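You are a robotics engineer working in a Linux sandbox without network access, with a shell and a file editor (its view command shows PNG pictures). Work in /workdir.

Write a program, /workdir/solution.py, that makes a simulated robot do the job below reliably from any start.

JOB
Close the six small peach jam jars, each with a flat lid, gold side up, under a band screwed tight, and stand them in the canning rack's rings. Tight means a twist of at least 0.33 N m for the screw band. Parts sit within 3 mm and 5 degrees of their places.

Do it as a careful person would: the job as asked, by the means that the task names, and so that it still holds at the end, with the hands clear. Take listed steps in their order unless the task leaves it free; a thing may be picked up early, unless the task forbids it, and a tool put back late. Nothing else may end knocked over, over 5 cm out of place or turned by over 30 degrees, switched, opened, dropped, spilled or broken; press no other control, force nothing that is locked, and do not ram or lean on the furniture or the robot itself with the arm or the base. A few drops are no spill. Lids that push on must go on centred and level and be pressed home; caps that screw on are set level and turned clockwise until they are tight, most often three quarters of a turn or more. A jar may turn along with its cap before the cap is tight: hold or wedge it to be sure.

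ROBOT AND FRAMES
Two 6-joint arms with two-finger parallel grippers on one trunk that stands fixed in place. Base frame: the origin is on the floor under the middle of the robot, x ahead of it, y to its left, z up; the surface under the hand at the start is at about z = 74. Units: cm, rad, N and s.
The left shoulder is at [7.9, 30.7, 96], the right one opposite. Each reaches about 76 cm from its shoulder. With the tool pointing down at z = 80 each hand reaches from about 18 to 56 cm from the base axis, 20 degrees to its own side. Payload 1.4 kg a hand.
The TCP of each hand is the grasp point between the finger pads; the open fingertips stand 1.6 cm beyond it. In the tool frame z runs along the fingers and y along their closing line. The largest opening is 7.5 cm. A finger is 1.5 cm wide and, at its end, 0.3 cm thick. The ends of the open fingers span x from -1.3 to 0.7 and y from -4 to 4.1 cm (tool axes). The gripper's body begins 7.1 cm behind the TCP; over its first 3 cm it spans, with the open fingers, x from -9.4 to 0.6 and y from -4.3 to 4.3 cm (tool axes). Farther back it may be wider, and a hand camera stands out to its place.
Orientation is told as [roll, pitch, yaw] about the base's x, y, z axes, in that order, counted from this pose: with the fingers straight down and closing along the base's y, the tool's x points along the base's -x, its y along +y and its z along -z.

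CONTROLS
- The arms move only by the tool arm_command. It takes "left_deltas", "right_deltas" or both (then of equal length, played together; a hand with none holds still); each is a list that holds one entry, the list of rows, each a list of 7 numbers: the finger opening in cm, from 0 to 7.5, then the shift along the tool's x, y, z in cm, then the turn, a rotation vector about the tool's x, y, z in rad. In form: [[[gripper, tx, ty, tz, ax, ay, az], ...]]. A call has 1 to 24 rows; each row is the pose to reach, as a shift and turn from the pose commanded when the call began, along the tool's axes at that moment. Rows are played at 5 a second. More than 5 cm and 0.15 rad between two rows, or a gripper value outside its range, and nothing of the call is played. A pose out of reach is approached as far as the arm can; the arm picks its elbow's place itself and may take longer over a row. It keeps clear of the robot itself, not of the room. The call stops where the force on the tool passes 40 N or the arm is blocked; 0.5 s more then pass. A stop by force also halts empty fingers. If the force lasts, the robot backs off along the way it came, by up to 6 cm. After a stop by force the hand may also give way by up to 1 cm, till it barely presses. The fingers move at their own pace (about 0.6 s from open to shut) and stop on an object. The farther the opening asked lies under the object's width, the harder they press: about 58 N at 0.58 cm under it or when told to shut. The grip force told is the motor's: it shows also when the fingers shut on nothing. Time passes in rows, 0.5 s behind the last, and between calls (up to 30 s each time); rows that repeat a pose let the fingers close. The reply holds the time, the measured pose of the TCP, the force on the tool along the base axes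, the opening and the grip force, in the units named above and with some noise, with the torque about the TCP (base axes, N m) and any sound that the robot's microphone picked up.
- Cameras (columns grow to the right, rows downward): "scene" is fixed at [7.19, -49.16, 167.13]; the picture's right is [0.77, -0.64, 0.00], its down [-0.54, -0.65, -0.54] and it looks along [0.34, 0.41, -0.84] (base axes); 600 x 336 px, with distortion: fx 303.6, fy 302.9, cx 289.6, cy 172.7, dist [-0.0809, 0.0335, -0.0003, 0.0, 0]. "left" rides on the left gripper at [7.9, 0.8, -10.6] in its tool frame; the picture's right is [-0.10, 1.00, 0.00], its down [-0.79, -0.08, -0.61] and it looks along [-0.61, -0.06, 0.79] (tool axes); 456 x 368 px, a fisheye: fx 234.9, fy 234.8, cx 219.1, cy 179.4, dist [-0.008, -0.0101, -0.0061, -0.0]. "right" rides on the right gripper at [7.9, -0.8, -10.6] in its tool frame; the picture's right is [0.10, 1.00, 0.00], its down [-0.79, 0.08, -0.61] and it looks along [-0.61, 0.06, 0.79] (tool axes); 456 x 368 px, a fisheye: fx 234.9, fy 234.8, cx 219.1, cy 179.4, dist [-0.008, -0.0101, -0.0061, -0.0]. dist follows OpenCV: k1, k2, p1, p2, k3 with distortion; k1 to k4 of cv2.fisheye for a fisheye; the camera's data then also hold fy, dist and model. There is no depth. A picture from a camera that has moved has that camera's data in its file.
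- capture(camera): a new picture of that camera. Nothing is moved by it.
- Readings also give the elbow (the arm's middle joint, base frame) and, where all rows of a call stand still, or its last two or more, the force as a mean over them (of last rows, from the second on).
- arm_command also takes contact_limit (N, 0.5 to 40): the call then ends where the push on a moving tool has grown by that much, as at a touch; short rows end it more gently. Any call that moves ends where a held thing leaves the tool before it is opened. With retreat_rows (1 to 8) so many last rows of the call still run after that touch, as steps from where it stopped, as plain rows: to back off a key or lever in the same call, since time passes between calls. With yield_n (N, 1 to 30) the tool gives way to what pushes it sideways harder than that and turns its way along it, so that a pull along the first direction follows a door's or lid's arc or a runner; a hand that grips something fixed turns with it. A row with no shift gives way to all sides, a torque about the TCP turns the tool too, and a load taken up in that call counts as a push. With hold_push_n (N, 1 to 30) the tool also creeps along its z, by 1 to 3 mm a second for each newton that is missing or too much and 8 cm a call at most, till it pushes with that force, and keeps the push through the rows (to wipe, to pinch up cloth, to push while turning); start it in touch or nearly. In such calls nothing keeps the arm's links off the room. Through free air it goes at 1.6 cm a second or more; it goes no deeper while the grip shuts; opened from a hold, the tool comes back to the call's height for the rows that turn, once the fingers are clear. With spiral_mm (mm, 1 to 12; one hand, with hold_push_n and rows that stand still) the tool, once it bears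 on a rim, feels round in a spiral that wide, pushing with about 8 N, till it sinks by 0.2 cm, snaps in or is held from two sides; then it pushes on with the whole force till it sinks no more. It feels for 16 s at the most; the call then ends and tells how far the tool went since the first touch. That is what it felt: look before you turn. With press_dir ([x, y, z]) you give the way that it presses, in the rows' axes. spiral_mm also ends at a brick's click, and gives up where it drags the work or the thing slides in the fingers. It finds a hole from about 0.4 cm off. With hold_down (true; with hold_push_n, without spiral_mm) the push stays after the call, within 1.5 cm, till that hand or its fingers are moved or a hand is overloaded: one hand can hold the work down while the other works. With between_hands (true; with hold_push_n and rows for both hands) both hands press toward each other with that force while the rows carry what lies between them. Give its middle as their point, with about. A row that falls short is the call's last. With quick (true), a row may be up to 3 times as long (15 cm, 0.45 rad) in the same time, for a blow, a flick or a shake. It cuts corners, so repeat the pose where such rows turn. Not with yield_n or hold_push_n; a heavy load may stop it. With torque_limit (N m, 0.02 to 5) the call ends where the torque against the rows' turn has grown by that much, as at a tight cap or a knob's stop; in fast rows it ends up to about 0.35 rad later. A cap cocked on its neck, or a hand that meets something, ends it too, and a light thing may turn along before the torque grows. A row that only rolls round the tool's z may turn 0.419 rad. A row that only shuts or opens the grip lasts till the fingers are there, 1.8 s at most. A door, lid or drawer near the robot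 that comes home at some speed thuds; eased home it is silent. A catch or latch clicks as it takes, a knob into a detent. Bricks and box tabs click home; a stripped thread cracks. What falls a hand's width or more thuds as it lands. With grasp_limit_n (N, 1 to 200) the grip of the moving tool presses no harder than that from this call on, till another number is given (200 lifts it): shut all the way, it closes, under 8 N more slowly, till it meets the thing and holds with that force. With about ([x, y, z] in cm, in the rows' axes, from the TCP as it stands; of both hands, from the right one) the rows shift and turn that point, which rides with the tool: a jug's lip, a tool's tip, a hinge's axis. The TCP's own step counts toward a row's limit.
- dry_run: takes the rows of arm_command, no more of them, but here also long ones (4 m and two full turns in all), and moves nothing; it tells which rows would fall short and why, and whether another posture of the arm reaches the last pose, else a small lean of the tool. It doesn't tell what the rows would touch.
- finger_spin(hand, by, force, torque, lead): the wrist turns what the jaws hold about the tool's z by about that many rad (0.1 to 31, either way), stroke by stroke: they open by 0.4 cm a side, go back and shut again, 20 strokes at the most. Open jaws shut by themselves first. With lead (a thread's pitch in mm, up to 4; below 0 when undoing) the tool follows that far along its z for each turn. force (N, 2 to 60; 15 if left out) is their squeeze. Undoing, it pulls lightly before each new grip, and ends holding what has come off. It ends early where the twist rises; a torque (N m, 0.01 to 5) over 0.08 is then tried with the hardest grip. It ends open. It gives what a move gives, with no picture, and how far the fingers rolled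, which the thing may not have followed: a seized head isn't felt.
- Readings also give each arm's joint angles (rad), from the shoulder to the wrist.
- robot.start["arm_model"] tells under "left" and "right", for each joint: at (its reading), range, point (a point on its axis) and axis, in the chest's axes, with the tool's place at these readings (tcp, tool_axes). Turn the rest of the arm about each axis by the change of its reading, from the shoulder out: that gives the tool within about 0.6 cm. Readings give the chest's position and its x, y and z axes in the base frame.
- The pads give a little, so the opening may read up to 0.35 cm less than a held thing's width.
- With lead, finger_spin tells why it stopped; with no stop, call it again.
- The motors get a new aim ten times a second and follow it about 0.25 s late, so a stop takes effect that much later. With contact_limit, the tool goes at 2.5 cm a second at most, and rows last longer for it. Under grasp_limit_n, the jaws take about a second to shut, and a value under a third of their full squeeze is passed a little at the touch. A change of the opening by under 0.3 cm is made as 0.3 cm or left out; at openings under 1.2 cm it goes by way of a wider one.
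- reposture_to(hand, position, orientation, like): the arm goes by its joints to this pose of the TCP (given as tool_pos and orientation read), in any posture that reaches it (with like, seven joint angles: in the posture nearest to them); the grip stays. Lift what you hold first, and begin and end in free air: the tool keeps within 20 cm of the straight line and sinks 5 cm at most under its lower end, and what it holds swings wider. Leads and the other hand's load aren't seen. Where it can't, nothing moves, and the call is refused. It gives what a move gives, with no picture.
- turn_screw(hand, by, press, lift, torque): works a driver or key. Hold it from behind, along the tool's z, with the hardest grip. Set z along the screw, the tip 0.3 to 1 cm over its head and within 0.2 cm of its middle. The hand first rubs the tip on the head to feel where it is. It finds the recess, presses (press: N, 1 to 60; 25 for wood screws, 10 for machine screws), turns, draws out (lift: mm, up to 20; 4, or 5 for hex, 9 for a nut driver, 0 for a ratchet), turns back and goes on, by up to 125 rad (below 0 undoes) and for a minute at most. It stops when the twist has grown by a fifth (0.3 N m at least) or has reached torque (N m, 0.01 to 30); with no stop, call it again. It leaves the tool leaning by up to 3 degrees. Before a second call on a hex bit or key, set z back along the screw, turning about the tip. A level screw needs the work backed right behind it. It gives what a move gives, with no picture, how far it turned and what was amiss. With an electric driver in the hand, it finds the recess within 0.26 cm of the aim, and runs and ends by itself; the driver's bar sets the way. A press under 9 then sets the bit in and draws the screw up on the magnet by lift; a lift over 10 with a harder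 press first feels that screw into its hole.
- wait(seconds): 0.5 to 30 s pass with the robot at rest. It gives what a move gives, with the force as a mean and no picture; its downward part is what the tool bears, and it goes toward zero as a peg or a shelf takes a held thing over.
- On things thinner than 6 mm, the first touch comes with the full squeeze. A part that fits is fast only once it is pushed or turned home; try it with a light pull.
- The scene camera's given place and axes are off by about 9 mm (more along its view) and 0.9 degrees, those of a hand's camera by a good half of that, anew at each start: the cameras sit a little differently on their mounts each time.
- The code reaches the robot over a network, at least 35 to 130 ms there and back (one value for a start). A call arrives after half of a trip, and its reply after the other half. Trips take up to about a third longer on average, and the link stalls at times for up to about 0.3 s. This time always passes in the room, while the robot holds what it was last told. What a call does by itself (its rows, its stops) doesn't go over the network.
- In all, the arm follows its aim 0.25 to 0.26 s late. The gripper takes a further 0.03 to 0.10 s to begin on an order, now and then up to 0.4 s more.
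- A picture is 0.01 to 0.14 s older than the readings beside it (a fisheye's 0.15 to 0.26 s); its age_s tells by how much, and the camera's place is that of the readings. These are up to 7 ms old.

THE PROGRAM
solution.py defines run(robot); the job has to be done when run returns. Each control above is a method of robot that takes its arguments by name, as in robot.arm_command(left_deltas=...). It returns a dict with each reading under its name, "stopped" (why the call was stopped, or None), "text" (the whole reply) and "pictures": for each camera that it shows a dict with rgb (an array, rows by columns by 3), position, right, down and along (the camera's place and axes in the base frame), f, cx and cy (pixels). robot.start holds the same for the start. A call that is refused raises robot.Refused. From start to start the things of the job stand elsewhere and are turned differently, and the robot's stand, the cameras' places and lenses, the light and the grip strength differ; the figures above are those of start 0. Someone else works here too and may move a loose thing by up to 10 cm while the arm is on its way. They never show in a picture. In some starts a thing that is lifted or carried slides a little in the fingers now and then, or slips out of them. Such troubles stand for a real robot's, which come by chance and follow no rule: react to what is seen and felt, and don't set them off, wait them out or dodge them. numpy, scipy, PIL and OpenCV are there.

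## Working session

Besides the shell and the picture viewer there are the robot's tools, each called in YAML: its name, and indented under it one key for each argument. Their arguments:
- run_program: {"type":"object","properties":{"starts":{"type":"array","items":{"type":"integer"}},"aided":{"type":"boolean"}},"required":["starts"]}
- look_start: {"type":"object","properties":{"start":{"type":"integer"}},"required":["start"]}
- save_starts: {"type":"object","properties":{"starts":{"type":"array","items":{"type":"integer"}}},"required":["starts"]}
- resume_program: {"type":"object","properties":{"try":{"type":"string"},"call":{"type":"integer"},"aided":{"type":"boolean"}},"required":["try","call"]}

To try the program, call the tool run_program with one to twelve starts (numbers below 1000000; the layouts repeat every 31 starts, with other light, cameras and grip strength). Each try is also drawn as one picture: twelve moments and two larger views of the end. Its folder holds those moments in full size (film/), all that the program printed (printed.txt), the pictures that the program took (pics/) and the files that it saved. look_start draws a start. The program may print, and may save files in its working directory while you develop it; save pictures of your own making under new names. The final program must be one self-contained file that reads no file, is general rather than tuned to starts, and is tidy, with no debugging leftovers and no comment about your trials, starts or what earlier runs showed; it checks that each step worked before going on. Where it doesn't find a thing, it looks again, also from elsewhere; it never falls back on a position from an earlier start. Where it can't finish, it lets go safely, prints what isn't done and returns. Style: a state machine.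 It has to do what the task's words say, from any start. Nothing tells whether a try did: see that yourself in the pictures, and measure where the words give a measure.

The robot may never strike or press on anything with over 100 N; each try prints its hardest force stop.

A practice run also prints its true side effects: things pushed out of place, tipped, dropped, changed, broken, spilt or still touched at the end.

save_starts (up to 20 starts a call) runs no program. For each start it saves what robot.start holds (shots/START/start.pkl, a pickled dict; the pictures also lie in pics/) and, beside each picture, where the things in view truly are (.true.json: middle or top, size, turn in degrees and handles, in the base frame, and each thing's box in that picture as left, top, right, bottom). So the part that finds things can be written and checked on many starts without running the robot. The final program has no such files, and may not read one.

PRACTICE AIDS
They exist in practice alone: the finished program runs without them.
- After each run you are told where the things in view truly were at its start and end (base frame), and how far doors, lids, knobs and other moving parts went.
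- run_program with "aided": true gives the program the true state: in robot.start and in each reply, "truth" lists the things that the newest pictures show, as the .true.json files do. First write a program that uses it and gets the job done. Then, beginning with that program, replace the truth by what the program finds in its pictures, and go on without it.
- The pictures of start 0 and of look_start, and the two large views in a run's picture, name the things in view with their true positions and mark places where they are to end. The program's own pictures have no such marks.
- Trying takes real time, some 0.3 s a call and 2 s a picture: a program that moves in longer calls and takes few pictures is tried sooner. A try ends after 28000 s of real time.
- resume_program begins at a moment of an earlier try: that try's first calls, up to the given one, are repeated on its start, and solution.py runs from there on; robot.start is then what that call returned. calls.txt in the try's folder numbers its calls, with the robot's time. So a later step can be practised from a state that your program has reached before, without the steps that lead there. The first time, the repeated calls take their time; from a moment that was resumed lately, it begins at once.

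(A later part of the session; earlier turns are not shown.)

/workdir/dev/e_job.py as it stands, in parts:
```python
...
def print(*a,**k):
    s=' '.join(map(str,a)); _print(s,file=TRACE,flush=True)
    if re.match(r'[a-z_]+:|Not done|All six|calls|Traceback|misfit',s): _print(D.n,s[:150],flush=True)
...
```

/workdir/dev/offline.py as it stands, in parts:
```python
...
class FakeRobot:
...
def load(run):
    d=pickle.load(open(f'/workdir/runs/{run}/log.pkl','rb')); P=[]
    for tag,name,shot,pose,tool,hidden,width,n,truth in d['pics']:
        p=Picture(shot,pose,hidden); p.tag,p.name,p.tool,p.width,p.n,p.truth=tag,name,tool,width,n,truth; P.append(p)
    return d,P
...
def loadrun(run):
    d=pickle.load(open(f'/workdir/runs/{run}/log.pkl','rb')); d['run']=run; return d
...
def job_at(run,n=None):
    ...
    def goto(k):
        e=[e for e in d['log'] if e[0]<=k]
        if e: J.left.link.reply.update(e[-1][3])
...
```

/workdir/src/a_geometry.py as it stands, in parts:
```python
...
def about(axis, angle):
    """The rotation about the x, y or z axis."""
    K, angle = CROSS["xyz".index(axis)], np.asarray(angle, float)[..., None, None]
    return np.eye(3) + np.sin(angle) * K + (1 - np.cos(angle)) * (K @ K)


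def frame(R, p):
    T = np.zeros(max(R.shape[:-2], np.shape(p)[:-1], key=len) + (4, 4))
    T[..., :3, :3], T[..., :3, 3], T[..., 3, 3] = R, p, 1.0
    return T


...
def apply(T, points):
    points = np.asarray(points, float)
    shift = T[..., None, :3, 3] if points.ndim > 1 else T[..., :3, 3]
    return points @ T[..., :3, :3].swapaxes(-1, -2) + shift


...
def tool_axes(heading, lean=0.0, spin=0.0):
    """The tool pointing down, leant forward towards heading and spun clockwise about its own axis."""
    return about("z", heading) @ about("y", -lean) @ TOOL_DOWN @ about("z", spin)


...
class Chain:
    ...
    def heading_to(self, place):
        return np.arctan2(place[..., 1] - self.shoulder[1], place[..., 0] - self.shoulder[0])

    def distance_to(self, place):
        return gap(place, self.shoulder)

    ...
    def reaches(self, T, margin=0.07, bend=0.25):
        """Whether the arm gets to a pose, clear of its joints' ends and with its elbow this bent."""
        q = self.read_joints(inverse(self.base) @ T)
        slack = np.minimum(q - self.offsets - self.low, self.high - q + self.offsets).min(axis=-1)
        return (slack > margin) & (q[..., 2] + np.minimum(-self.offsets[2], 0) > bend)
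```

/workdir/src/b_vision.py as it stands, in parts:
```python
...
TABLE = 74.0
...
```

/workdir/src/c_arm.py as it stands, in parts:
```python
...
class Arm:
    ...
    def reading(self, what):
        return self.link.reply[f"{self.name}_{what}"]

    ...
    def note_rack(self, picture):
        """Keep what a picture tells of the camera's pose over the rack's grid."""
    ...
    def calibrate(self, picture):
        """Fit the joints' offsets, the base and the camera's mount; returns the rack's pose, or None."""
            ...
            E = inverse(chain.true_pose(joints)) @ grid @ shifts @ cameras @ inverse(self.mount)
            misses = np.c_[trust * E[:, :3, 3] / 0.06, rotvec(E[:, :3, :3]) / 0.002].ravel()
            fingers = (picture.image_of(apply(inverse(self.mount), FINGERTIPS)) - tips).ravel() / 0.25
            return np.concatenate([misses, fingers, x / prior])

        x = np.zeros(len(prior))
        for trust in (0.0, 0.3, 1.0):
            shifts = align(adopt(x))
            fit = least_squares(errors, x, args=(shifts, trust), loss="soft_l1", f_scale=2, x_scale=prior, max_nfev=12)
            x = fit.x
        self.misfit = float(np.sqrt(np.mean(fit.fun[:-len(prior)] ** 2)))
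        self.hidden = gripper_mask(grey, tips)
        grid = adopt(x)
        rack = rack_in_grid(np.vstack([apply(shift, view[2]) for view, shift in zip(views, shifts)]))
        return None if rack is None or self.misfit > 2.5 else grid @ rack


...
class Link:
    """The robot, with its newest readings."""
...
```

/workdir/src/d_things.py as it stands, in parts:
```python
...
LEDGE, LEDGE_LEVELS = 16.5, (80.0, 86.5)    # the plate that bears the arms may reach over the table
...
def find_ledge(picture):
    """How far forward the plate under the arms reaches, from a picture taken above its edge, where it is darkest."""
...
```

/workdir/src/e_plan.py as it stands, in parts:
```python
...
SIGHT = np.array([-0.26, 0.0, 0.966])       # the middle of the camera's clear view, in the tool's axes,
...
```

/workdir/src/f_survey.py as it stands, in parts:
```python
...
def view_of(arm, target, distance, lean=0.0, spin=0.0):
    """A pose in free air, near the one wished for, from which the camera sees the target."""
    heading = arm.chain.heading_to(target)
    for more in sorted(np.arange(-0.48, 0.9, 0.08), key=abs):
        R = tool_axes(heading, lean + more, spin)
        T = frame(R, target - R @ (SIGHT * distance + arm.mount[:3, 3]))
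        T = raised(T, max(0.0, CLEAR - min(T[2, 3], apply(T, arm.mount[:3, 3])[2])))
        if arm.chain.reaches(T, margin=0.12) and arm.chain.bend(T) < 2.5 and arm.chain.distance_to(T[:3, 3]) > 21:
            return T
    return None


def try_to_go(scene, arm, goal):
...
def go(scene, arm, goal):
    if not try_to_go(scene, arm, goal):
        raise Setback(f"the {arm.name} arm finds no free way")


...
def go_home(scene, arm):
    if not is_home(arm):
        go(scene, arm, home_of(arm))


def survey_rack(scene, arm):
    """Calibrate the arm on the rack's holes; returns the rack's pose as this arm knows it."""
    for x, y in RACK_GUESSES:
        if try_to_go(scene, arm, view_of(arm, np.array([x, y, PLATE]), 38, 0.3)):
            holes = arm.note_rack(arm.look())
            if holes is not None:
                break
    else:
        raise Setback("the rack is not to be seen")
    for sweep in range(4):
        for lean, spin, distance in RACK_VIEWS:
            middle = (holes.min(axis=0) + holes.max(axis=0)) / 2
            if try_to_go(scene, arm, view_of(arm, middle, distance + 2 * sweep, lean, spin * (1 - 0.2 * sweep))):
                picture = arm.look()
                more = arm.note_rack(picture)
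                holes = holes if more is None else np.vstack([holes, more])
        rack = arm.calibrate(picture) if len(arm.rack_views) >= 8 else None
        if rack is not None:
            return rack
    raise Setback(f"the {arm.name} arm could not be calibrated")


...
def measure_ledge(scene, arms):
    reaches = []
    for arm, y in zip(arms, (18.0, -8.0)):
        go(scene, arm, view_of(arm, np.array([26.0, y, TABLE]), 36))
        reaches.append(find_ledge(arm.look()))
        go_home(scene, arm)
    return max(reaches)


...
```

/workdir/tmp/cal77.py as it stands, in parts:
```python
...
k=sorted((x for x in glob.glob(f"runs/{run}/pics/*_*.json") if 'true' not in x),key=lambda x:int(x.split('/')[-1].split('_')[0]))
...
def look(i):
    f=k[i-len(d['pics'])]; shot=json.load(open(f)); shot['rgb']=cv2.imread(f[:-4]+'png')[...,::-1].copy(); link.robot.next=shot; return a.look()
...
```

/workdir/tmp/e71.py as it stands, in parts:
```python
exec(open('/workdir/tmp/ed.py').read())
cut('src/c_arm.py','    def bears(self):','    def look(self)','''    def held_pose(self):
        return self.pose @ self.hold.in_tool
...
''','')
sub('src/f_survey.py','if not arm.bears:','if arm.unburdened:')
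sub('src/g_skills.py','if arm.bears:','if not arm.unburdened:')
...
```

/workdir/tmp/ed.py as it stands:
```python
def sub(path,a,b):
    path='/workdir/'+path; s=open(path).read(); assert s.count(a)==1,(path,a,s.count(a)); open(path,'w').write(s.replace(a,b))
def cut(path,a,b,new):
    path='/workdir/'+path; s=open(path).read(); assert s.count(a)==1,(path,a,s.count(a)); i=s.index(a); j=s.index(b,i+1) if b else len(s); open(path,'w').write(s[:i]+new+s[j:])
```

```bash
cd /workdir && cat > tmp/cal77b.py <<'E'
exec(open('tmp/cal77.py').read().split("for i,p in enumerate")[0])
for i,p in enumerate(d['pics']):
    if p[1]!='left' or p[0]>204: continue
    P=look(i); h=a.note_rack(P)
V=list(a.rack_views)
_ls=least_squares
def least_squares(f,x,**k):
    r=_ls(f,x,**k)
    if 'args' in k:
        sh=k['args'][0]; e=f(r.x,sh,1.0)[:6*len(sh)].reshape(-1,6)
        print('  ',k['args'][1],r.nfev,r.status,round(r.cost),np.degrees(r.x[:5]),r.x[5:8],r.x[11:],'pos std',(e[:,:3]*0.06).std(0),'big',(np.abs(e[:,:3]*.06).max(1)>1).sum())
    return r
for n in (9,35,43,59,67):
    a.rack_views=V[:n]; r=a.calibrate(P); print(n,a.misfit,r is None)
E
python tmp/cal77b.py
```

```text
890 887
   0.0 12 0 28 [-0.05 -0.08 -3.3  -0.19 -2.25] [-0.89  0.31  0.64] [ 0.   -0.    0.    0.    0.   -0.04] pos std [1.07 1.65 0.9 ] big 9
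   0.3 12 0 12 [-0.08 -0.22 -3.66  0.05 -2.13] [-1.02  0.35  0.85] [ 0.25 -0.    0.01 -0.4   0.5  -0.04] pos std [0.07 0.06 0.03] big 0
   1.0 4 2 21 [-0.04 -0.57 -3.33  0.02 -1.96] [-1.02  0.35  0.85] [ 0.12 -0.    0.01 -0.4   0.48 -0.04] pos std [0.06 0.06 0.03] big 0
9 0.725914737075318 False
   0.0 12 0 1057 [-0.06 -0.12 -4.51  0.59 -0.94] [-0.08  0.07 -0.04] [-0.   -0.   -0.    0.    0.    0.03] pos std [0.99 1.78 0.87] big 35
   0.3 12 0 232 [-0.07 -0.32 -3.66  0.13 -2.05] [-0.91  0.34  0.69] [ 0.19 -0.    0.01 -0.09 -0.21 -0.  ] pos std [0.62 0.52 0.07] big 12
   1.0 12 0 54 [-0.13 -0.83 -3.07  0.1  -1.88] [-1.02  0.36  0.86] [ 0.02 -0.    0.01  0.05  0.14  0.  ] pos std [0.06 0.05 0.03] big 0
35 0.6867760638236076 False
   0.0 12 0 1225 [-0.03 -0.06 -2.29  0.45 -0.43] [-0.03  0.02 -0.02] [ 0.    0.   -0.    0.    0.    0.03] pos std [0.78 1.2  0.82] big 43
   0.3 12 2 329 [-0.04 -0.86 -3.24  0.19 -1.66] [-0.51  0.23  0.07] [-0.49 -0.    0.01  1.46 -0.96 -0.  ] pos std [0.39 0.68 0.11] big 2
   1.0 12 0 71 [-0.15 -0.91 -2.99  0.11 -2.13] [-1.02  0.31  0.82] [-0.04 -0.    0.01  2.04  0.    0.  ] pos std [0.06 0.05 0.03] big 0
43 0.7285218295301936 False
   0.0 12 0 1607 [-0.03 -0.06 -2.29  0.44 -0.43] [-0.02  0.02 -0.01] [-0.    0.   -0.    0.    0.    0.03] pos std [0.73 1.18 0.82] big 59
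   0.3 12 0 434 [ 0.51 -2.71 -2.09  0.2  -1.13] [-0.22  0.16 -0.42] [-1.27 -0.    0.02  1.26 -1.08 -0.  ] pos std [0.33 0.64 0.17] big 4
   1.0 12 0 619 [ 0.47 -2.82 -1.84  0.2  -1.12] [-0.86  0.44  0.25] [-0.94 -0.    0.02  2.04 -0.11 -0.  ] pos std [0.53 0.14 0.09] big 6
59 4.110402606008148 True
   0.0 12 0 1876 [-0.07 -0.12 -4.52  0.63 -0.96] [-0.04  0.04 -0.02] [-0.   -0.   -0.    0.    0.    0.03] pos std [0.91 1.68 0.84] big 67
   0.3 12 2 428 [ 0.19 -1.04 -3.35  0.18 -1.66] [-0.61  0.27  0.23] [-0.27 -0.    0.02 -0.28 -0.34 -0.  ] pos std [0.53 0.54 0.11] big 17
   1.0 12 0 107 [ 0.04 -0.98 -2.91  0.16 -1.53] [-1.03  0.41  0.9 ] [-0.01 -0.    0.01  0.1   0.16  0.  ] pos std [0.05 0.06 0.04] big 0
67 0.7287603262079505 False
```

```bash
cd /workdir && python - <<'E'
exec(open('tmp/ed.py').read())
sub('src/c_arm.py','max_nfev=12','max_nfev=80')
E
python tmp/cal77b.py | cut -c1-200
cat > tmp/calall.py <<'E'
exec(open('dev/offline.py').read())
import time as _t; _t.sleep=lambda s:0
old={**globals()}; exec(open('tmp/c_arm_old.py').read(),old)
for run in sys.argv[1:]:
    d=loadrun(run); c=pickle.load(open(f"cache/{run.split('start')[1]}.pkl",'rb'))
    k=sorted((x for x in glob.glob(f"runs/{run}/pics/*_*.json") if 'true' not in x),key=lambda x:int(x.split('/')[-1].split('_')[0]))
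    o=[]
    for name in('left','right'):
        R=[]
        for A in (old['Arm'],Arm):
            link=Link(FakeRobot(c['start'])); a=A(link,name)
            for i,p in enumerate(d['pics']):
                if p[1]!=name or p[2]!='survey_rack' or p[0]>42: continue
                f=k[i-len(d['pics'])]; shot=json.load(open(f)); shot['rgb']=cv2.imread(f[:-4]+'png')[...,::-1].copy(); link.robot.next=shot; P=a.look(); a.note_rack(P)
            t=time.process_time(); r=a.calibrate(P); R.append((a.misfit,r,a.chain.offsets,a.mount[:3,3],time.process_time()-t))
        o.append(f"{R[0][0]:.2f}>{R[1][0]:.2f} dr{np.abs(R[0][1]-R[1][1])[:3,3].max():.2f} do{np.degrees(np.abs(R[0][2]-R[1][2]).max()):.2f} dm{np.abs(R[0][3]-R[1][3]).max():.2f} {R[1][4]:.1f}s")
    print(run,' | '.join(o))
E
python tmp/calall.py $(cd runs; ls -d 055_* 052_*)
```

```text
890 887
   0.0 20 2 10 [-0.04 -0.08 -3.89  0.05 -2.16] [-1.02  0.35  0.85] [ 0.   -0.    0.01  0.    0.   -0.04] pos std [1.13 1.72 0.81] big 9
   0.3 9 2 12 [-0.08 -0.22 -3.66  0.05 -2.13] [-1.02  0.35  0.85] [ 0.25 -0.    0.01 -0.4   0.5  -0.04] pos std [0.07 0.06 0.03] big 0
   1.0 4 2 21 [-0.04 -0.57 -3.33  0.02 -1.96] [-1.02  0.35  0.85] [ 0.12 -0.    0.01 -0.4   0.48 -0.04] pos std [0.06 0.06 0.03] big 0
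9 0.725914709092033 False
   0.0 32 2 19 [-0.05 -0.08 -4.    0.16 -2.2 ] [-1.02  0.35  0.85] [-0.   -0.    0.01  0.    0.   -0.  ] pos std [1.06 1.72 0.8 ] big 35
   0.3 7 2 24 [-0.17 -0.46 -3.42  0.15 -2.14] [-1.02  0.35  0.85] [ 0.16 -0.    0.01  0.06  0.16 -0.  ] pos std [0.07 0.06 0.04] big 0
   1.0 5 2 54 [-0.13 -0.83 -3.06  0.1  -1.88] [-1.02  0.36  0.86] [ 0.02 -0.    0.01  0.05  0.14  0.  ] pos std [0.06 0.05 0.03] big 0
35 0.6866478385010518 False
   0.0 28 2 21 [-0.05 -0.08 -4.02  0.19 -2.21] [-1.02  0.35  0.85] [ 0.   -0.    0.01  0.    0.   -0.  ] pos std [1.08 1.75 0.79] big 43
   0.3 7 2 27 [-0.2  -0.51 -3.37  0.18 -2.14] [-1.02  0.35  0.85] [ 0.14 -0.    0.01  0.06  0.14 -0.  ] pos std [0.07 0.06 0.04] big 0
   1.0 5 2 66 [-0.16 -0.83 -3.06  0.12 -1.86] [-1.02  0.36  0.86] [ 0.02 -0.    0.01  0.04  0.12  0.  ] pos std [0.06 0.05 0.03] big 0
43 0.6907713720748907 False
   0.0 30 2 27 [-0.05 -0.08 -4.    0.2  -2.21] [-1.01  0.35  0.85] [ 0.   -0.    0.01  0.    0.   -0.  ] pos std [1.   1.69 0.78] big 59
   0.3 8 2 35 [-0.19 -0.56 -3.3   0.19 -2.13] [-1.02  0.35  0.85] [ 0.11 -0.    0.01  0.06  0.14 -0.  ] pos std [0.07 0.05 0.04] big 0
   1.0 5 2 84 [-0.14 -0.83 -3.04  0.12 -1.85] [-1.01  0.36  0.86] [ 0.01 -0.    0.01  0.04  0.11  0.  ] pos std [0.06 0.05 0.03] big 0
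59 0.6791888837994307 False
   0.0 31 2 32 [-0.05 -0.08 -4.02  0.2  -2.21] [-1.02  0.35  0.85] [-0.   -0.    0.01  0.    0.   -0.  ] pos std [0.97 1.61 0.77] big 67
   0.3 8 2 41 [-0.2  -0.55 -3.32  0.19 -2.12] [-1.02  0.35  0.85] [ 0.12 -0.    0.01  0.06  0.15 -0.  ] pos std [0.07 0.06 0.04] big 0
   1.0 5 2 100 [-0.15 -0.76 -3.11  0.11 -1.82] [-1.02  0.36  0.87] [ 0.05 -0.    0.01  0.03  0.12  0.  ] pos std [0.06 0.05 0.03] big 0
67 0.704071445123648 False
052_start12 0.66>0.66 dr0.00 do0.00 dm0.00 0.2s | 0.89>0.89 dr0.00 do0.00 dm0.00 0.2s
052_start3 0.56>0.56 dr0.00 do0.00 dm0.00 0.2s | 0.90>0.90 dr0.00 do0.00 dm0.00 0.2s
052_start39 0.90>0.90 dr0.00 do0.00 dm0.00 0.2s | 0.67>0.67 dr0.00 do0.00 dm0.00 0.2s
052_start62 0.79>0.79 dr0.00 do0.00 dm0.00 0.2s | 0.74>0.74 dr0.00 do0.00 dm0.00 0.2s
052_start64 0.69>0.69 dr0.00 do0.00 dm0.00 0.2s | 0.99>0.99 dr0.00 do0.00 dm0.00 0.2s
052_start66 0.62>0.62 dr0.00 do0.00 dm0.00 0.2s | 1.17>1.17 dr0.00 do0.00 dm0.00 0.2s
052_start68 0.55>0.55 dr0.00 do0.00 dm0.00 0.2s | 0.89>0.89 dr0.00 do0.00 dm0.00 0.2s
052_start69 0.72>0.72 dr0.00 do0.00 dm0.00 0.2s | 0.73>0.73 dr0.00 do0.00 dm0.00 0.2s
052_start73 0.67>0.67 dr0.00 do0.00 dm0.00 0.2s | 0.93>0.93 dr0.00 do0.00 dm0.00 0.3s
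052_start75 0.52>0.52 dr0.00 do0.00 dm0.00 0.3s | 0.99>0.99 dr0.00 do0.00 dm0.00 0.2s
052_start76 0.61>0.61 dr0.00 do0.00 dm0.00 0.2s | 1.06>1.06 dr0.00 do0.00 dm0.00 0.2s
052_start80 0.61>0.61 dr0.00 do0.00 dm0.00 0.2s | 0.84>0.84 dr0.00 do0.01 dm0.00 0.3s
055_start106 0.55>0.55 dr0.00 do0.00 dm0.00 0.2s | 1.08>1.08 dr0.00 do0.00 dm0.00 0.3s
055_start63 0.70>0.70 dr0.00 do0.00 dm0.00 0.2s | 0.92>0.92 dr0.00 do0.00 dm0.00 0.2s
055_start65 0.66>0.66 dr0.00 do0.00 dm0.00 0.2s | 0.97>0.97 dr0.00 do0.00 dm0.00 0.2s
055_start67 0.74>0.74 dr0.00 do0.00 dm0.00 0.2s | 0.75>0.75 dr0.00 do0.00 dm0.00 0.3s
055_start70 0.77>0.77 dr0.00 do0.00 dm0.00 0.2s | 0.85>0.85 dr0.00 do0.00 dm0.00 0.2s
055_start71 1.19>1.19 dr0.00 do0.00 dm0.00 0.3s | 1.08>1.08 dr0.00 do0.00 dm0.00 0.2s
055_start72 0.55>0.55 dr0.00 do0.00 dm0.00 0.3s | 0.83>0.83 dr0.00 do0.00 dm0.00 0.2s
055_start74 0.74>0.74 dr0.00 do0.00 dm0.00 0.2s | 0.92>0.92 dr0.00 do0.00 dm0.00 0.2s
055_start77 0.72>0.72 dr0.00 do0.00 dm0.00 0.2s | 1.07>1.07 dr0.00 do0.00 dm0.00 0.2s
055_start78 0.78>0.78 dr0.00 do0.00 dm0.00 0.2s | 0.64>0.64 dr0.00 do0.00 dm0.00 0.3s
055_start79 0.84>0.84 dr0.00 do0.00 dm0.00 0.3s | 0.76>0.76 dr0.00 do0.00 dm0.00 0.2s
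055_start81 0.75>0.75 dr0.00 do0.00 dm0.00 0.2s | 0.62>0.62 dr0.00 do0.00 dm0.00 0.2s
```

```bash
cd /workdir && python - <<'E'
exec(open('tmp/ed.py').read())
sub('src/f_survey.py','''    for more in sorted(np.arange(-0.48, 0.9, 0.08), key=abs):
        R = tool_axes(heading, lean + more, spin)
        T = frame(R, target - R @ (SIGHT * distance + arm.mount[:3, 3]))
''','''    for beyond, more in product((0.0, 2.0, 4.0), sorted(np.arange(-0.48, 0.9, 0.08), key=abs)):
        R = tool_axes(heading, lean + more, spin)
        T = frame(R, target + beyond * about("z", heading)[:, 0] - R @ (SIGHT * distance + arm.mount[:3, 3]))
''')
sub('src/f_survey.py','''        go(scene, arm, view_of(arm, np.array([26.0, y, TABLE]), 36))
        reaches.append(find_ledge(arm.look()))
        go_home(scene, arm)
    return max(reaches)
''','''        if any(try_to_go(scene, arm, view_of(arm, np.array([x, y, TABLE]), 36)) for x in (26.0, 28.0, 30.0)):
            reaches.append(find_ledge(arm.look()))
            go_home(scene, arm)
    return max(reaches, default=LEDGE + 2.2)
''')
sub('src/f_survey.py','''as this arm knows it."""
''','''as this arm knows it."""
    arm.rack_views = []
''')
E
cat tmp/vv.py; python tmp/vv.py 1.6 110,60,330,260 055_start71:1036 055_start71:1080 055_start71:1092 055_start71:1094 055_start71:1106 055_start71:1121
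```

```text
# vv.py scale box run:n run:n ...
exec(open('dev/offline.py').read())
s=int(sys.argv[1]); box=None if sys.argv[2]=='-' else tuple(map(int,sys.argv[2].split(',')))
ims=[show(pic(loadrun(a.split(':')[0]),int(a.split(':')[1])),[],s,box) for a in sys.argv[3:]]
per=max(1,1400//ims[0].shape[1]); ims+=[0*ims[0]]*(-len(ims)%per if len(ims)>per else 0)
cv2.imwrite('tmp/a.png',np.vstack([np.hstack(ims[i:i+per]) for i in range(0,len(ims),per)]))Traceback (most recent call last):
  File "/workdir/tmp/vv.py", line 3, in <module>
    s=int(sys.argv[1]); box=None if sys.argv[2]=='-' else tuple(map(int,sys.argv[2].split(',')))
ValueError: invalid literal for int() with base 10: '1.6'
```

View /workdir/tmp/a.png

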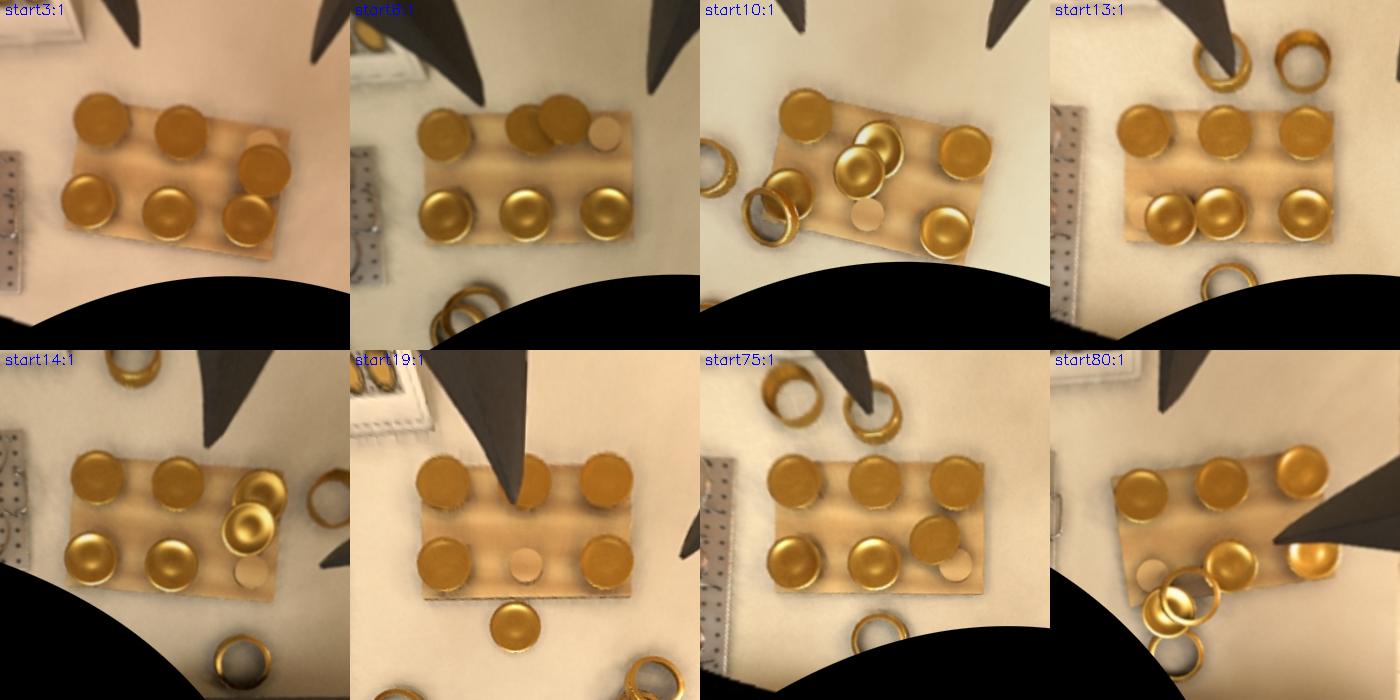

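```bash
cd /workdir && python tmp/vv.py 2 110,40,340,270 055_start71:1036 055_start71:1080 055_start71:1092 055_start71:1094 055_start71:1106 055_start71:1121
```

```text
(no output)
```

View /workdir/tmp/a.png

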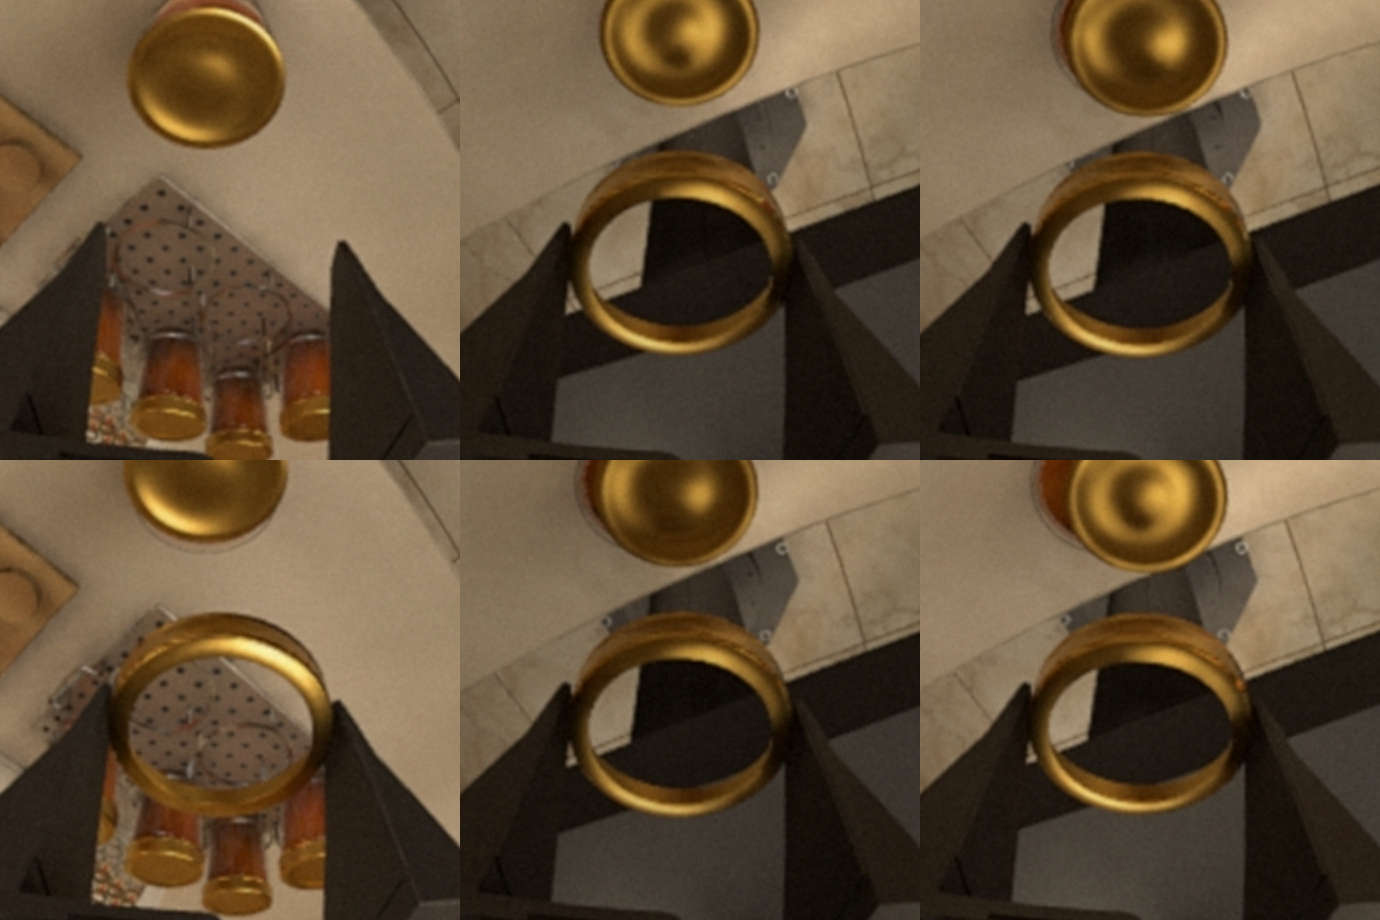

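```bash
cd /workdir && cat > tmp/seats.py <<'E'
import re,sys,glob
for f in sorted(sum((glob.glob(f'runs/{r}_*/trace.txt') for r in sys.argv[1:]),[])):
    L=open(f).read().split('\n'); i=0
    for i,l in enumerate(L):
        if ' PUT_BAND' in l:
            j=next((k for k in range(i+1,len(L)) if re.match(r'\d+ [A-Z_]+',L[k])),len(L)); B=L[i:j]
            pr=[b for b in B if 'press_down' in b]
            if len(pr)>1:
                print(f.split('/')[1],l[:40])
                for b in B:
                    if re.search('locate LID_ON|press_down|TOUCH seat',b):
                        b=re.sub(r'\s+',' ',b); b=re.sub(r'(\.\d\d)\d+',r'\1',b).replace('[ ','[').replace('true-est','T').replace('0.','.').replace('LID_ON_JAR ',''); print('   ',b[:100])
E
python tmp/seats.py 055 052 048 | grep -v start71 | head -120
```

```text
048_start12 537 PUT_BAND right band [ 38.62 -51.07  
     555 locate d[-.06 -.06 -. ] s.96/1.00 T [.14 -.15 . ] t0
     562 TOUCH seat_band [.07 -.19 -.77] F[-.8 .5 1.4] M[-.29 .28 -.04] w7.19
     563 press_down 83.75 [28.34 -9.75 83.75] F[.2 1.2 14. ] M[-.3 .32 .02] w7.22
     569 locate d[-.18 -.18 .07] s.73/1.00 T [.32 .03 -.07] t0
     575 press_down 82.91 [27.72 -1.39 82.91] F[.4 1.4 7.4] M[-.13 .16 . ] w7.22
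     579 locate d[-1.23 -.33 -.01] s.41/1.00 T [-.73 -1.36 .01] t0
     581 locate d[-1.01 -.93 -.03] s.44/1.00 T [-.95 -.76 .03] t0
     583 locate d[-1.16 -.84 -.02] s.44/1.00 T [-.8 -.85 .02] t0
048_start12 630 PUT_BAND right band [30.43  8.78 74.
     644 locate d[-.03 -.17 .04] s.75/1.00 T [-.47 -.98 -.04] t0
     653 TOUCH seat_band [.02 -.08 -.49] F[.3 -1.3 5.8] M[-.02 .17 .01] w7.22
     654 press_down 83.74 [26.58 -1.72 83.74] F[-1.9 .7 13.3] M[-.18 .17 .01] w7.22
     659 locate d[-.05 .07 .05] s.76/1.00 T [-.42 -1.06 -.05] t0
     664 TOUCH seat_band [.03 .04 -.52] F[-.8 -.2 8.8] M[-.12 .22 -.04] w7.22
     665 press_down 83.75 [26.35 -1.78 83.75] F[-.3 .9 17. ] M[-.28 .26 -.03] w7.22
     670 locate d[-.2 -.08 .05] s.72/1.00 T [-.22 -.98 -.05] t0
     675 TOUCH seat_band [.24 -.43 -.9 ] F[-1.9 -1.1 5.7] M[.01 -.11 -.03] w7.22
     676 press_down 84.02 [26.45 -1.66 84.02] F[-.9 -.9 14.1] M[.03 .07 .04] w7.22
     681 locate d[-.06 -.55 .03] s.84/1.00 T [-.17 -.43 -.03] t0
     692 press_down 83.24 [26.01 -11.53 83.24] F[1.1 -.4 7.9] M[.13 .13 . ] w7.22
048_start36 321 PUT_BAND right band [ 31.2  -21.83  
     336 locate d[-.1 -.08 .01] s.84/1.00 T [.14 -.15 -.01] t0
     346 TOUCH seat_band [.08 -.18 -.8 ] F[.2 1.4 6. ] M[-.2 .09 -.03] w7.18
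     347 press_down 83.86 [29.81 5.08 83.86] F[.7 1.2 12.4] M[-.36 .19 .04] w7.18
     353 locate d[-.04 -.11 .04] s.85/1.00 T [.18 -.04 -.04] t0
     363 press_down 83.30 [29.83 4.74 83.3 ] F[. -.5 7.9] M[.22 . -.02] w7.18
048_start36 493 PUT_BAND right band [31.14 -7.88 74.
     509 locate d[-.11 -.06 .01] s.85/1.00 T [.18 -.09 -.01] t0
     515 press_down 82.95 [3. 4.92 82.95] F[-.1 -1.5 8.3] M[-.23 .08 .02] w7.18
     520 locate d[-.65 -.51 -.02] s.94/1.00 T [.14 -.08 .02] t0
     526 press_down 83.12 [29.19 4.44 83.13] F[.1 -.3 8.8] M[-.23 .17 .04] w7.18
048_start37 275 PUT_BAND right band [ 28.39 -23.21  
     290 locate d[.04 -.31 -.07] s.69/1.00 T [.27 -1.07 .07] t0
     297 press_down 83.74 [25.45 3.75 83.74] F[-1.1 1.3 13.5] M[-.33 .16 -.01] w7.1
     302 locate d[.01 -.15 -.01] s.67/1.00 T [.26 -.92 .01] t0
     308 TOUCH seat_band [.04 -.04 -.63] F[. .3 6.7] M[-.25 .17 -.03] w7.1
     309 press_down 83.80 [25.39 3.42 83.8 ] F[-.7 1.3 13.4] M[-.39 .2 -.04] w7.1
     315 locate d[-.1 -.15 -.04] s.86/1.00 T [.36 -.77 .04] t0
     321 TOUCH seat_band [.24 -.38 -.95] F[-1.4 .2 8.1] M[.12 . .04] w7.1
     322 press_down 83.26 [25.16 2.86 83.27] F[-.9 .4 12. ] M[-.41 .02 -.08] w7.1
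048_start44 1108 PUT_BAND left band [21.61 49.82 74.
     1124 locate d[-.26 -.17 .08] s.92/1.00 T [.02 .26 -.08] t0
     1135 press_down 83.98 [25.16 -8.68 83.99] F[1.8 -2.2 11.5] M[.39 -.03 -.06] w7.2
     1139 locate d[.01 -.19 .09] s.90/1.00 T [-. .15 -.09] t0
     1150 press_down 83.38 [24.94 -8.67 83.38] F[.2 .9 9.7] M[-.25 -.1 -.03] w7.18
052_start12 140 PUT_BAND right band [ 29.9  -14.61  
     155 locate d[-.06 -.08 .05] s.89/1.00 T [-.29 -.28 -.05] t0
     162 TOUCH seat_band [. -.08 -.51] F[-.1 1.3 7.4] M[-.22 .18 -.03] w7.22
     163 press_down 83.69 [27.49 -2.35 83.7 ] F[.1 1.4 12.4] M[-.33 .22 -.02] w7.22
     168 locate d[-.29 -.27 -.05] s.94/1.00 T [-. -.01 .05] t0
     177 press_down 83.24 [26.95 -2.87 83.25] F[-1.5 -.1 11.6] M[.21 -.09 .04] w7.22
052_start76 356 PUT_BAND right band [ 56.56 -29.34  
     372 locate d[-.14 .27 -.03] s.90/1.00 T [.24 -.16 .03] t0
     379 TOUCH seat_band [.08 -.09 -.7 ] F[1.4 1.7 5.9] M[-.23 .09 -.06] w7.14
     380 press_down 83.78 [26.43 6.85 83.79] F[-.9 .6 13.1] M[-.44 .14 -.04] w7.14
     386 locate d[.05 -.02 -.06] s.85/1.00 T [.19 -.14 .06] t0
     391 TOUCH seat_band [.12 -.02 -.67] F[-.8 .9 5.9] M[-.17 -.02 . ] w7.14
     392 press_down 82.61 [26.32 6.57 82.62] F[-.5 .8 8.7] M[-.13 .08 -.04] w7.12
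     398 locate d[-.87 -.73 -.02] s.82/1.00 T [.17 -.22 .02] t0
     409 press_down 82.99 [25.23 5.91 82.99] F[-.9 .8 6.6] M[-.19 -.05 -.02] w7.12
052_start76 949 PUT_BAND right band [ 56.61 -29.3   
     967 locate d[-.1 .01 -.04] s.85/1.00 T [.19 -.18 .04] t0
     977 press_down 83.68 [26.43 6.94 83.69] F[.3 1. 1.4] M[-.32 .1 -.04] w7.24
     982 locate d[-.04 -.04 -.01] s.84/1.00 T [.22 -.14 .01] t0
     989 press_down 82.81 [26.3 6.57 82.82] F[-.8 .3 1.8] M[.1 . .04] w7.22
055_start63 346 PUT_BAND right band [35.58 -7.9  74.
     362 locate d[-.09 -.19 .07] s1.00/1.00 T [.17 -.07 -.07] t0
     368 TOUCH seat_band [.08 -.26 -.71] F[-.2 .7 8.1] M[-.12 .33 -.03] w7.22
     369 press_down 83.86 [35.24 -21.81 83.86] F[.6 1. 15.3] M[-.16 .51 -.03] w7.22
     375 locate d[-.37 -.14 .11] s.78/1.00 T [.54 .07 -.11] t0
     385 TOUCH seat_band [.22 -.38 -.65] F[-2.2 -.3 8.1] M[.01 -.1 .02] w7.22
     386 press_down 83.91 [34.76 -21.93 83.91] F[-3.5 .7 14.9] M[.13 -.27 .02] w7.22
     392 locate d[.33 .17 .05] s1.00/1.00 T [.21 -.1 -.05] t0
     399 press_down 83.30 [34.9 -21.74 83.3 ] F[-.2 .6 8.7] M[.07 -.22 -.02] w7.22
055_start67 626 PUT_BAND right band [30.19  1.9  74.
     646 locate d[-.04 -.04 -.01] s.86/1.00 T [.05 -.09 .01] t0
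     652 TOUCH seat_band [.03 -.19 -.79] F[.4 1.3 6. ] M[-.08 .22 -.01] w7.21
     653 press_down 83.95 [3.13 -11.6 83.96] F[.4 .6 11.9] M[-.19 .25 .01] w7.21
     657 locate d[-.13 -.1 -.01] s.85/1.00 T [.18 .01 .01] t0
     666 press_down 83.29 [29.64 -12.1 83.29] F[-1.3 -1.4 8.9] M[.19 -.14 .03] w7.21
     1080 locate d[.02 -.11 -.04] s1.00/1.00 T [.28 -.26 .04] t0
     1085 TOUCH seat_band [.08 -.21 -.64] F[-.9 -.7 1.1] M[-.16 .35 . ] w7.16
     1086 press_down 83.76 [28.74 -1.13 83.77] F[. 1.5 16.2] M[-.25 .53 -.06] w7.16
     1092 locate d[-.44 -.31 -.14] s.51/1.00 T [.73 .05 .14] t0
     1094 locate d[-.54 -.62 -.07] s.98/1.00 T [.82 .37 .07] t0
     1101 press_down 83.68 [28.27 -1.67 83.69] F[-.6 -.5 13.2] M[.22 -.11 .01] w7.16
     1106 locate d[-.23 -.1 .02] s.79/1.00 T [1.05 .47 -.02] t0
     1116 press_down 83.71 [28.19 -1.5 83.72] F[.1 .5 12.8] M[.15 -.09 -.04] w7.16
     1121 locate d[-.44 -.44 .1 ] s.76/1.00 T [1.5 .91 -.1 ] t0
     1129 press_down 83.58 [27.61 -11.17 83.58] F[-2.1 -1. 11.2] M[.19 -.04 -.01] w7.16
055_start72 142 PUT_BAND right band [ 27.95 -19.74  
     156 locate d[-.03 -. -.2 ] s.95/1.00 T [.38 -.1 .2 ] t0
     162 TOUCH seat_band [.12 -.24 -.78] F[-1.3 2.4 11.9] M[-.17 .27 -.04] w7.18
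     163 press_down 83.77 [34.88 -12.83 83.78] F[.2 1.6 16.7] M[-.22 .37 -.06] w7.18
     170 locate d[.07 -.03 -.15] s.98/1.00 T [.31 -.06 .15] t0
     178 press_down 83.23 [34.53 -12.93 83.23] F[-.8 . 8.5] M[.18 -.15 .02] w7.18
055_start72 1027 PUT_BAND right band [ 26.88 -26.12 
     1043 locate d[-.02 -.03 -.18] s1.00/1.00 T [.32 -.16 .18] t0
     1051 TOUCH seat_band [.07 -.17 -.83] F[-1.6 1.3 11.7] M[-.28 .31 -.04] w7.22
     1052 press_down 83.74 [29.81 -11.74 83.74] F[-2.1 1.3 15.1] M[-.34 .19 -.06] w7.25
     1058 locate d[-. -.05 -.18] s1.00/1.00 T [.22 -.11 .18] t0
     1065 press_down 83.26 [29.44 -12.21 83.26] F[-.8 -.7 9. ] M[.19 -.08 .02] w7.25
055_start81 989 PUT_BAND right band [32.01 11.98 74.
     1007 locate d[-.06 -.21 .01] s.87/1.00 T [. .09 -.01] t0
     1013 TOUCH seat_band [.05 -.26 -.78] F[.6 .6 5.8] M[-.04 .16 . ] w7.1
     1014 press_down 83.98 [34.05 -22.13 83.99] F[1.2 -.2 11.8] M[-.03 .39 -.03] w7.1
     1019 locate d[-.14 .03 .03] s.92/1.00 T [.14 .06 -.03] t0
     1025 press_down 83.28 [33.67 -22.23 83.28] F[1.7 -.1 1.6] M[-.03 .31 . ] w7.1
```

```bash
cd /workdir && cat > tmp/seats2.py <<'E'
exec(open('dev/offline.py').read())
import re
R=[]
for f in sorted(sum((glob.glob(f'runs/{r}_*/trace.txt') for r in sys.argv[1:]),[])):
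    run=f.split('/')[1]; L=open(f).read().split('\n'); J=None
    for i,l in enumerate(L):
        if ' PUT_BAND right' in l and l.strip().endswith(('1.9','1.7','1.5')):
            j=next((k for k in range(i+1,len(L)) if re.match(r'\d+ [A-Z_]+',L[k])),len(L)); B=L[i:j]
            pr=[int(b.split()[0]) for b in B if 'press_down' in b]; ho=[int(b.split()[0]) for b in B if 'hover_over' in b]
            if not pr: continue
            J=J or job_at(run,int(l.split()[0])); a=J.right; P=[];F=[]
            for n in range(ho[0],pr[0]+1):
                J.goto(n); P.append(apply(a.pose,[-0.3,0,1.95])); F.append(np.r_[a.reading('contact_force'),a.reading('wrist_torque')])
            h=about('z',a.chain.heading_to(P[0])); D=(np.array(P)-P[0])@h; F=np.array(F); F=np.c_[F[:,:3]@h,F[:,3:]@h]
            R.append((run,len(pr)>1,D,F,a.chain.distance_to(P[0])))
pickle.dump(R,open('tmp/seats.pkl','wb'))
for miss in (False,True):
    S=[r for r in R if r[1]==miss]; print('miss',miss,len(S),'r',np.mean([r[4] for r in S]))
    for k in (1,2,3,-1):
        X=np.array([np.r_[r[2][k],r[3][k]] for r in S if len(r[2])>k+1]); print('  ',k,len(X),X.mean(0),X.std(0)[:3])
E
python tmp/seats2.py 055 052 048
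```

```text
miss False 174 r 29.776882723432866
   1 174 [ 0.04  0.   -0.25 -0.01 -0.06  0.27 -0.01  0.01 -0.  ] [0.11 0.06 0.13]
   2 174 [ 0.02  0.   -0.62 -0.11  0.04  0.76 -0.01  0.01  0.  ] [0.11 0.06 0.17]
   3 174 [ 0.02  0.   -0.93 -0.28  0.29  2.34  0.    0.04 -0.  ] [0.15 0.08 0.16]
   -1 174 [-0.08  0.1  -1.07 -0.13  0.41  9.31  0.    0.07 -0.01] [0.16 0.1  0.13]
miss True 14 r 34.599169221181604
   1 14 [ 0.17  0.03 -0.12  0.38  0.13  0.38 -0.01  0.02 -0.01] [0.09 0.04 0.09]
   2 14 [ 0.2   0.03 -0.28  0.34  0.41  3.65  0.02  0.14 -0.01] [0.1  0.04 0.15]
   3 12 [ 0.19  0.01 -0.36  0.09  0.49  7.38 -0.    0.26 -0.02] [0.11 0.03 0.15]
   -1 14 [ 0.09  0.08 -0.57  0.48  0.77 13.17 -0.02  0.39 -0.02] [0.12 0.08 0.27]
```

```bash
cd /workdir && cat > tmp/seats3.py <<'E'
import pickle,numpy as np
np.set_printoptions(linewidth=200,suppress=True,precision=2)
R=pickle.load(open('tmp/seats.pkl','rb'))
r=np.array([x[4] for x in R]); m=np.array([x[1] for x in R])
# radial drift when 0.4 down
d=np.array([np.interp(0.35,np.maximum.accumulate(-x[2][:-1,2]),x[2][:-1,0]) for x in R]); e=np.array([x[2][-1] for x in R]); d1=np.array([x[2][1] for x in R])
for lo,hi in((0,24),(24,27),(27,30),(30,33),(33,36),(36,39),(39,50)):
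    k=(r>=lo)&(r<hi); print(lo,hi,k.sum(),'miss',m[k].sum(),'drift %.2f %.2f'%(d[k].mean(),d[k].std()),'dz1 %.2f'%d1[k,2].mean(),'seated',e[k&~m].mean(0),e[k&~m].std(0))
for lo,hi in((-1,-.2),(-.2,-.1),(-.1,0),(0,.1),(.1,.15),(.15,.2),(.2,.25),(.25,1)):
    k=(d>=lo)&(d<hi); F=np.array([x[3][-2] for x in R]); print(lo,hi,k.sum(),m[k].sum(),F[k&~m].mean(0))
E
python tmp/seats3.py
```

```text
0 24 17 miss 0 drift -0.02 0.11 dz1 -0.28 seated [-0.05  0.06 -0.95] [0.17 0.09 0.14]
24 27 19 miss 0 drift 0.07 0.10 dz1 -0.26 seated [-0.02  0.08 -1.01] [0.18 0.11 0.12]
27 30 62 miss 4 drift 0.05 0.09 dz1 -0.23 seated [-0.1  0.1 -1.1] [0.17 0.1  0.09]
30 33 55 miss 3 drift 0.05 0.10 dz1 -0.24 seated [-0.07  0.11 -1.08] [0.11 0.11 0.09]
33 36 16 miss 2 drift 0.07 0.11 dz1 -0.19 seated [-0.13  0.1  -1.1 ] [0.17 0.09 0.2 ]
36 39 3 miss 1 drift 0.03 0.06 dz1 -0.27 seated [-0.19  0.15 -1.13] [0.08 0.01 0.02]
39 50 16 miss 4 drift 0.08 0.10 dz1 -0.21 seated [-0.11  0.09 -1.12] [0.14 0.09 0.21]
-1 -0.2 0 0 [nan nan nan nan nan nan]
-0.2 -0.1 14 0 [ 0.26 -0.08  1.67  0.    0.04  0.01]
-0.1 0 47 0 [-0.34  0.28  2.12  0.    0.03  0.  ]
0 0.1 70 3 [-0.4   0.26  2.15 -0.    0.03  0.  ]
0.1 0.15 27 1 [-0.15  0.46  2.7   0.01  0.05 -0.01]
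0.15 0.2 16 3 [-0.33  0.48  3.09 -0.02  0.06 -0.02]
0.2 0.25 9 2 [-0.22  0.03  5.37  0.05  0.16 -0.01]
0.25 1 5 5 [nan nan nan nan nan nan]/workdir/tmp/seats3.py:10: RuntimeWarning: Mean of empty slice.
  k=(d>=lo)&(d<hi); F=np.array([x[3][-2] for x in R]); print(lo,hi,k.sum(),m[k].sum(),F[k&~m].mean(0))
numpy/_core/_methods.py:136: RuntimeWarning: invalid value encountered in divide
  ret = um.true_divide(
```

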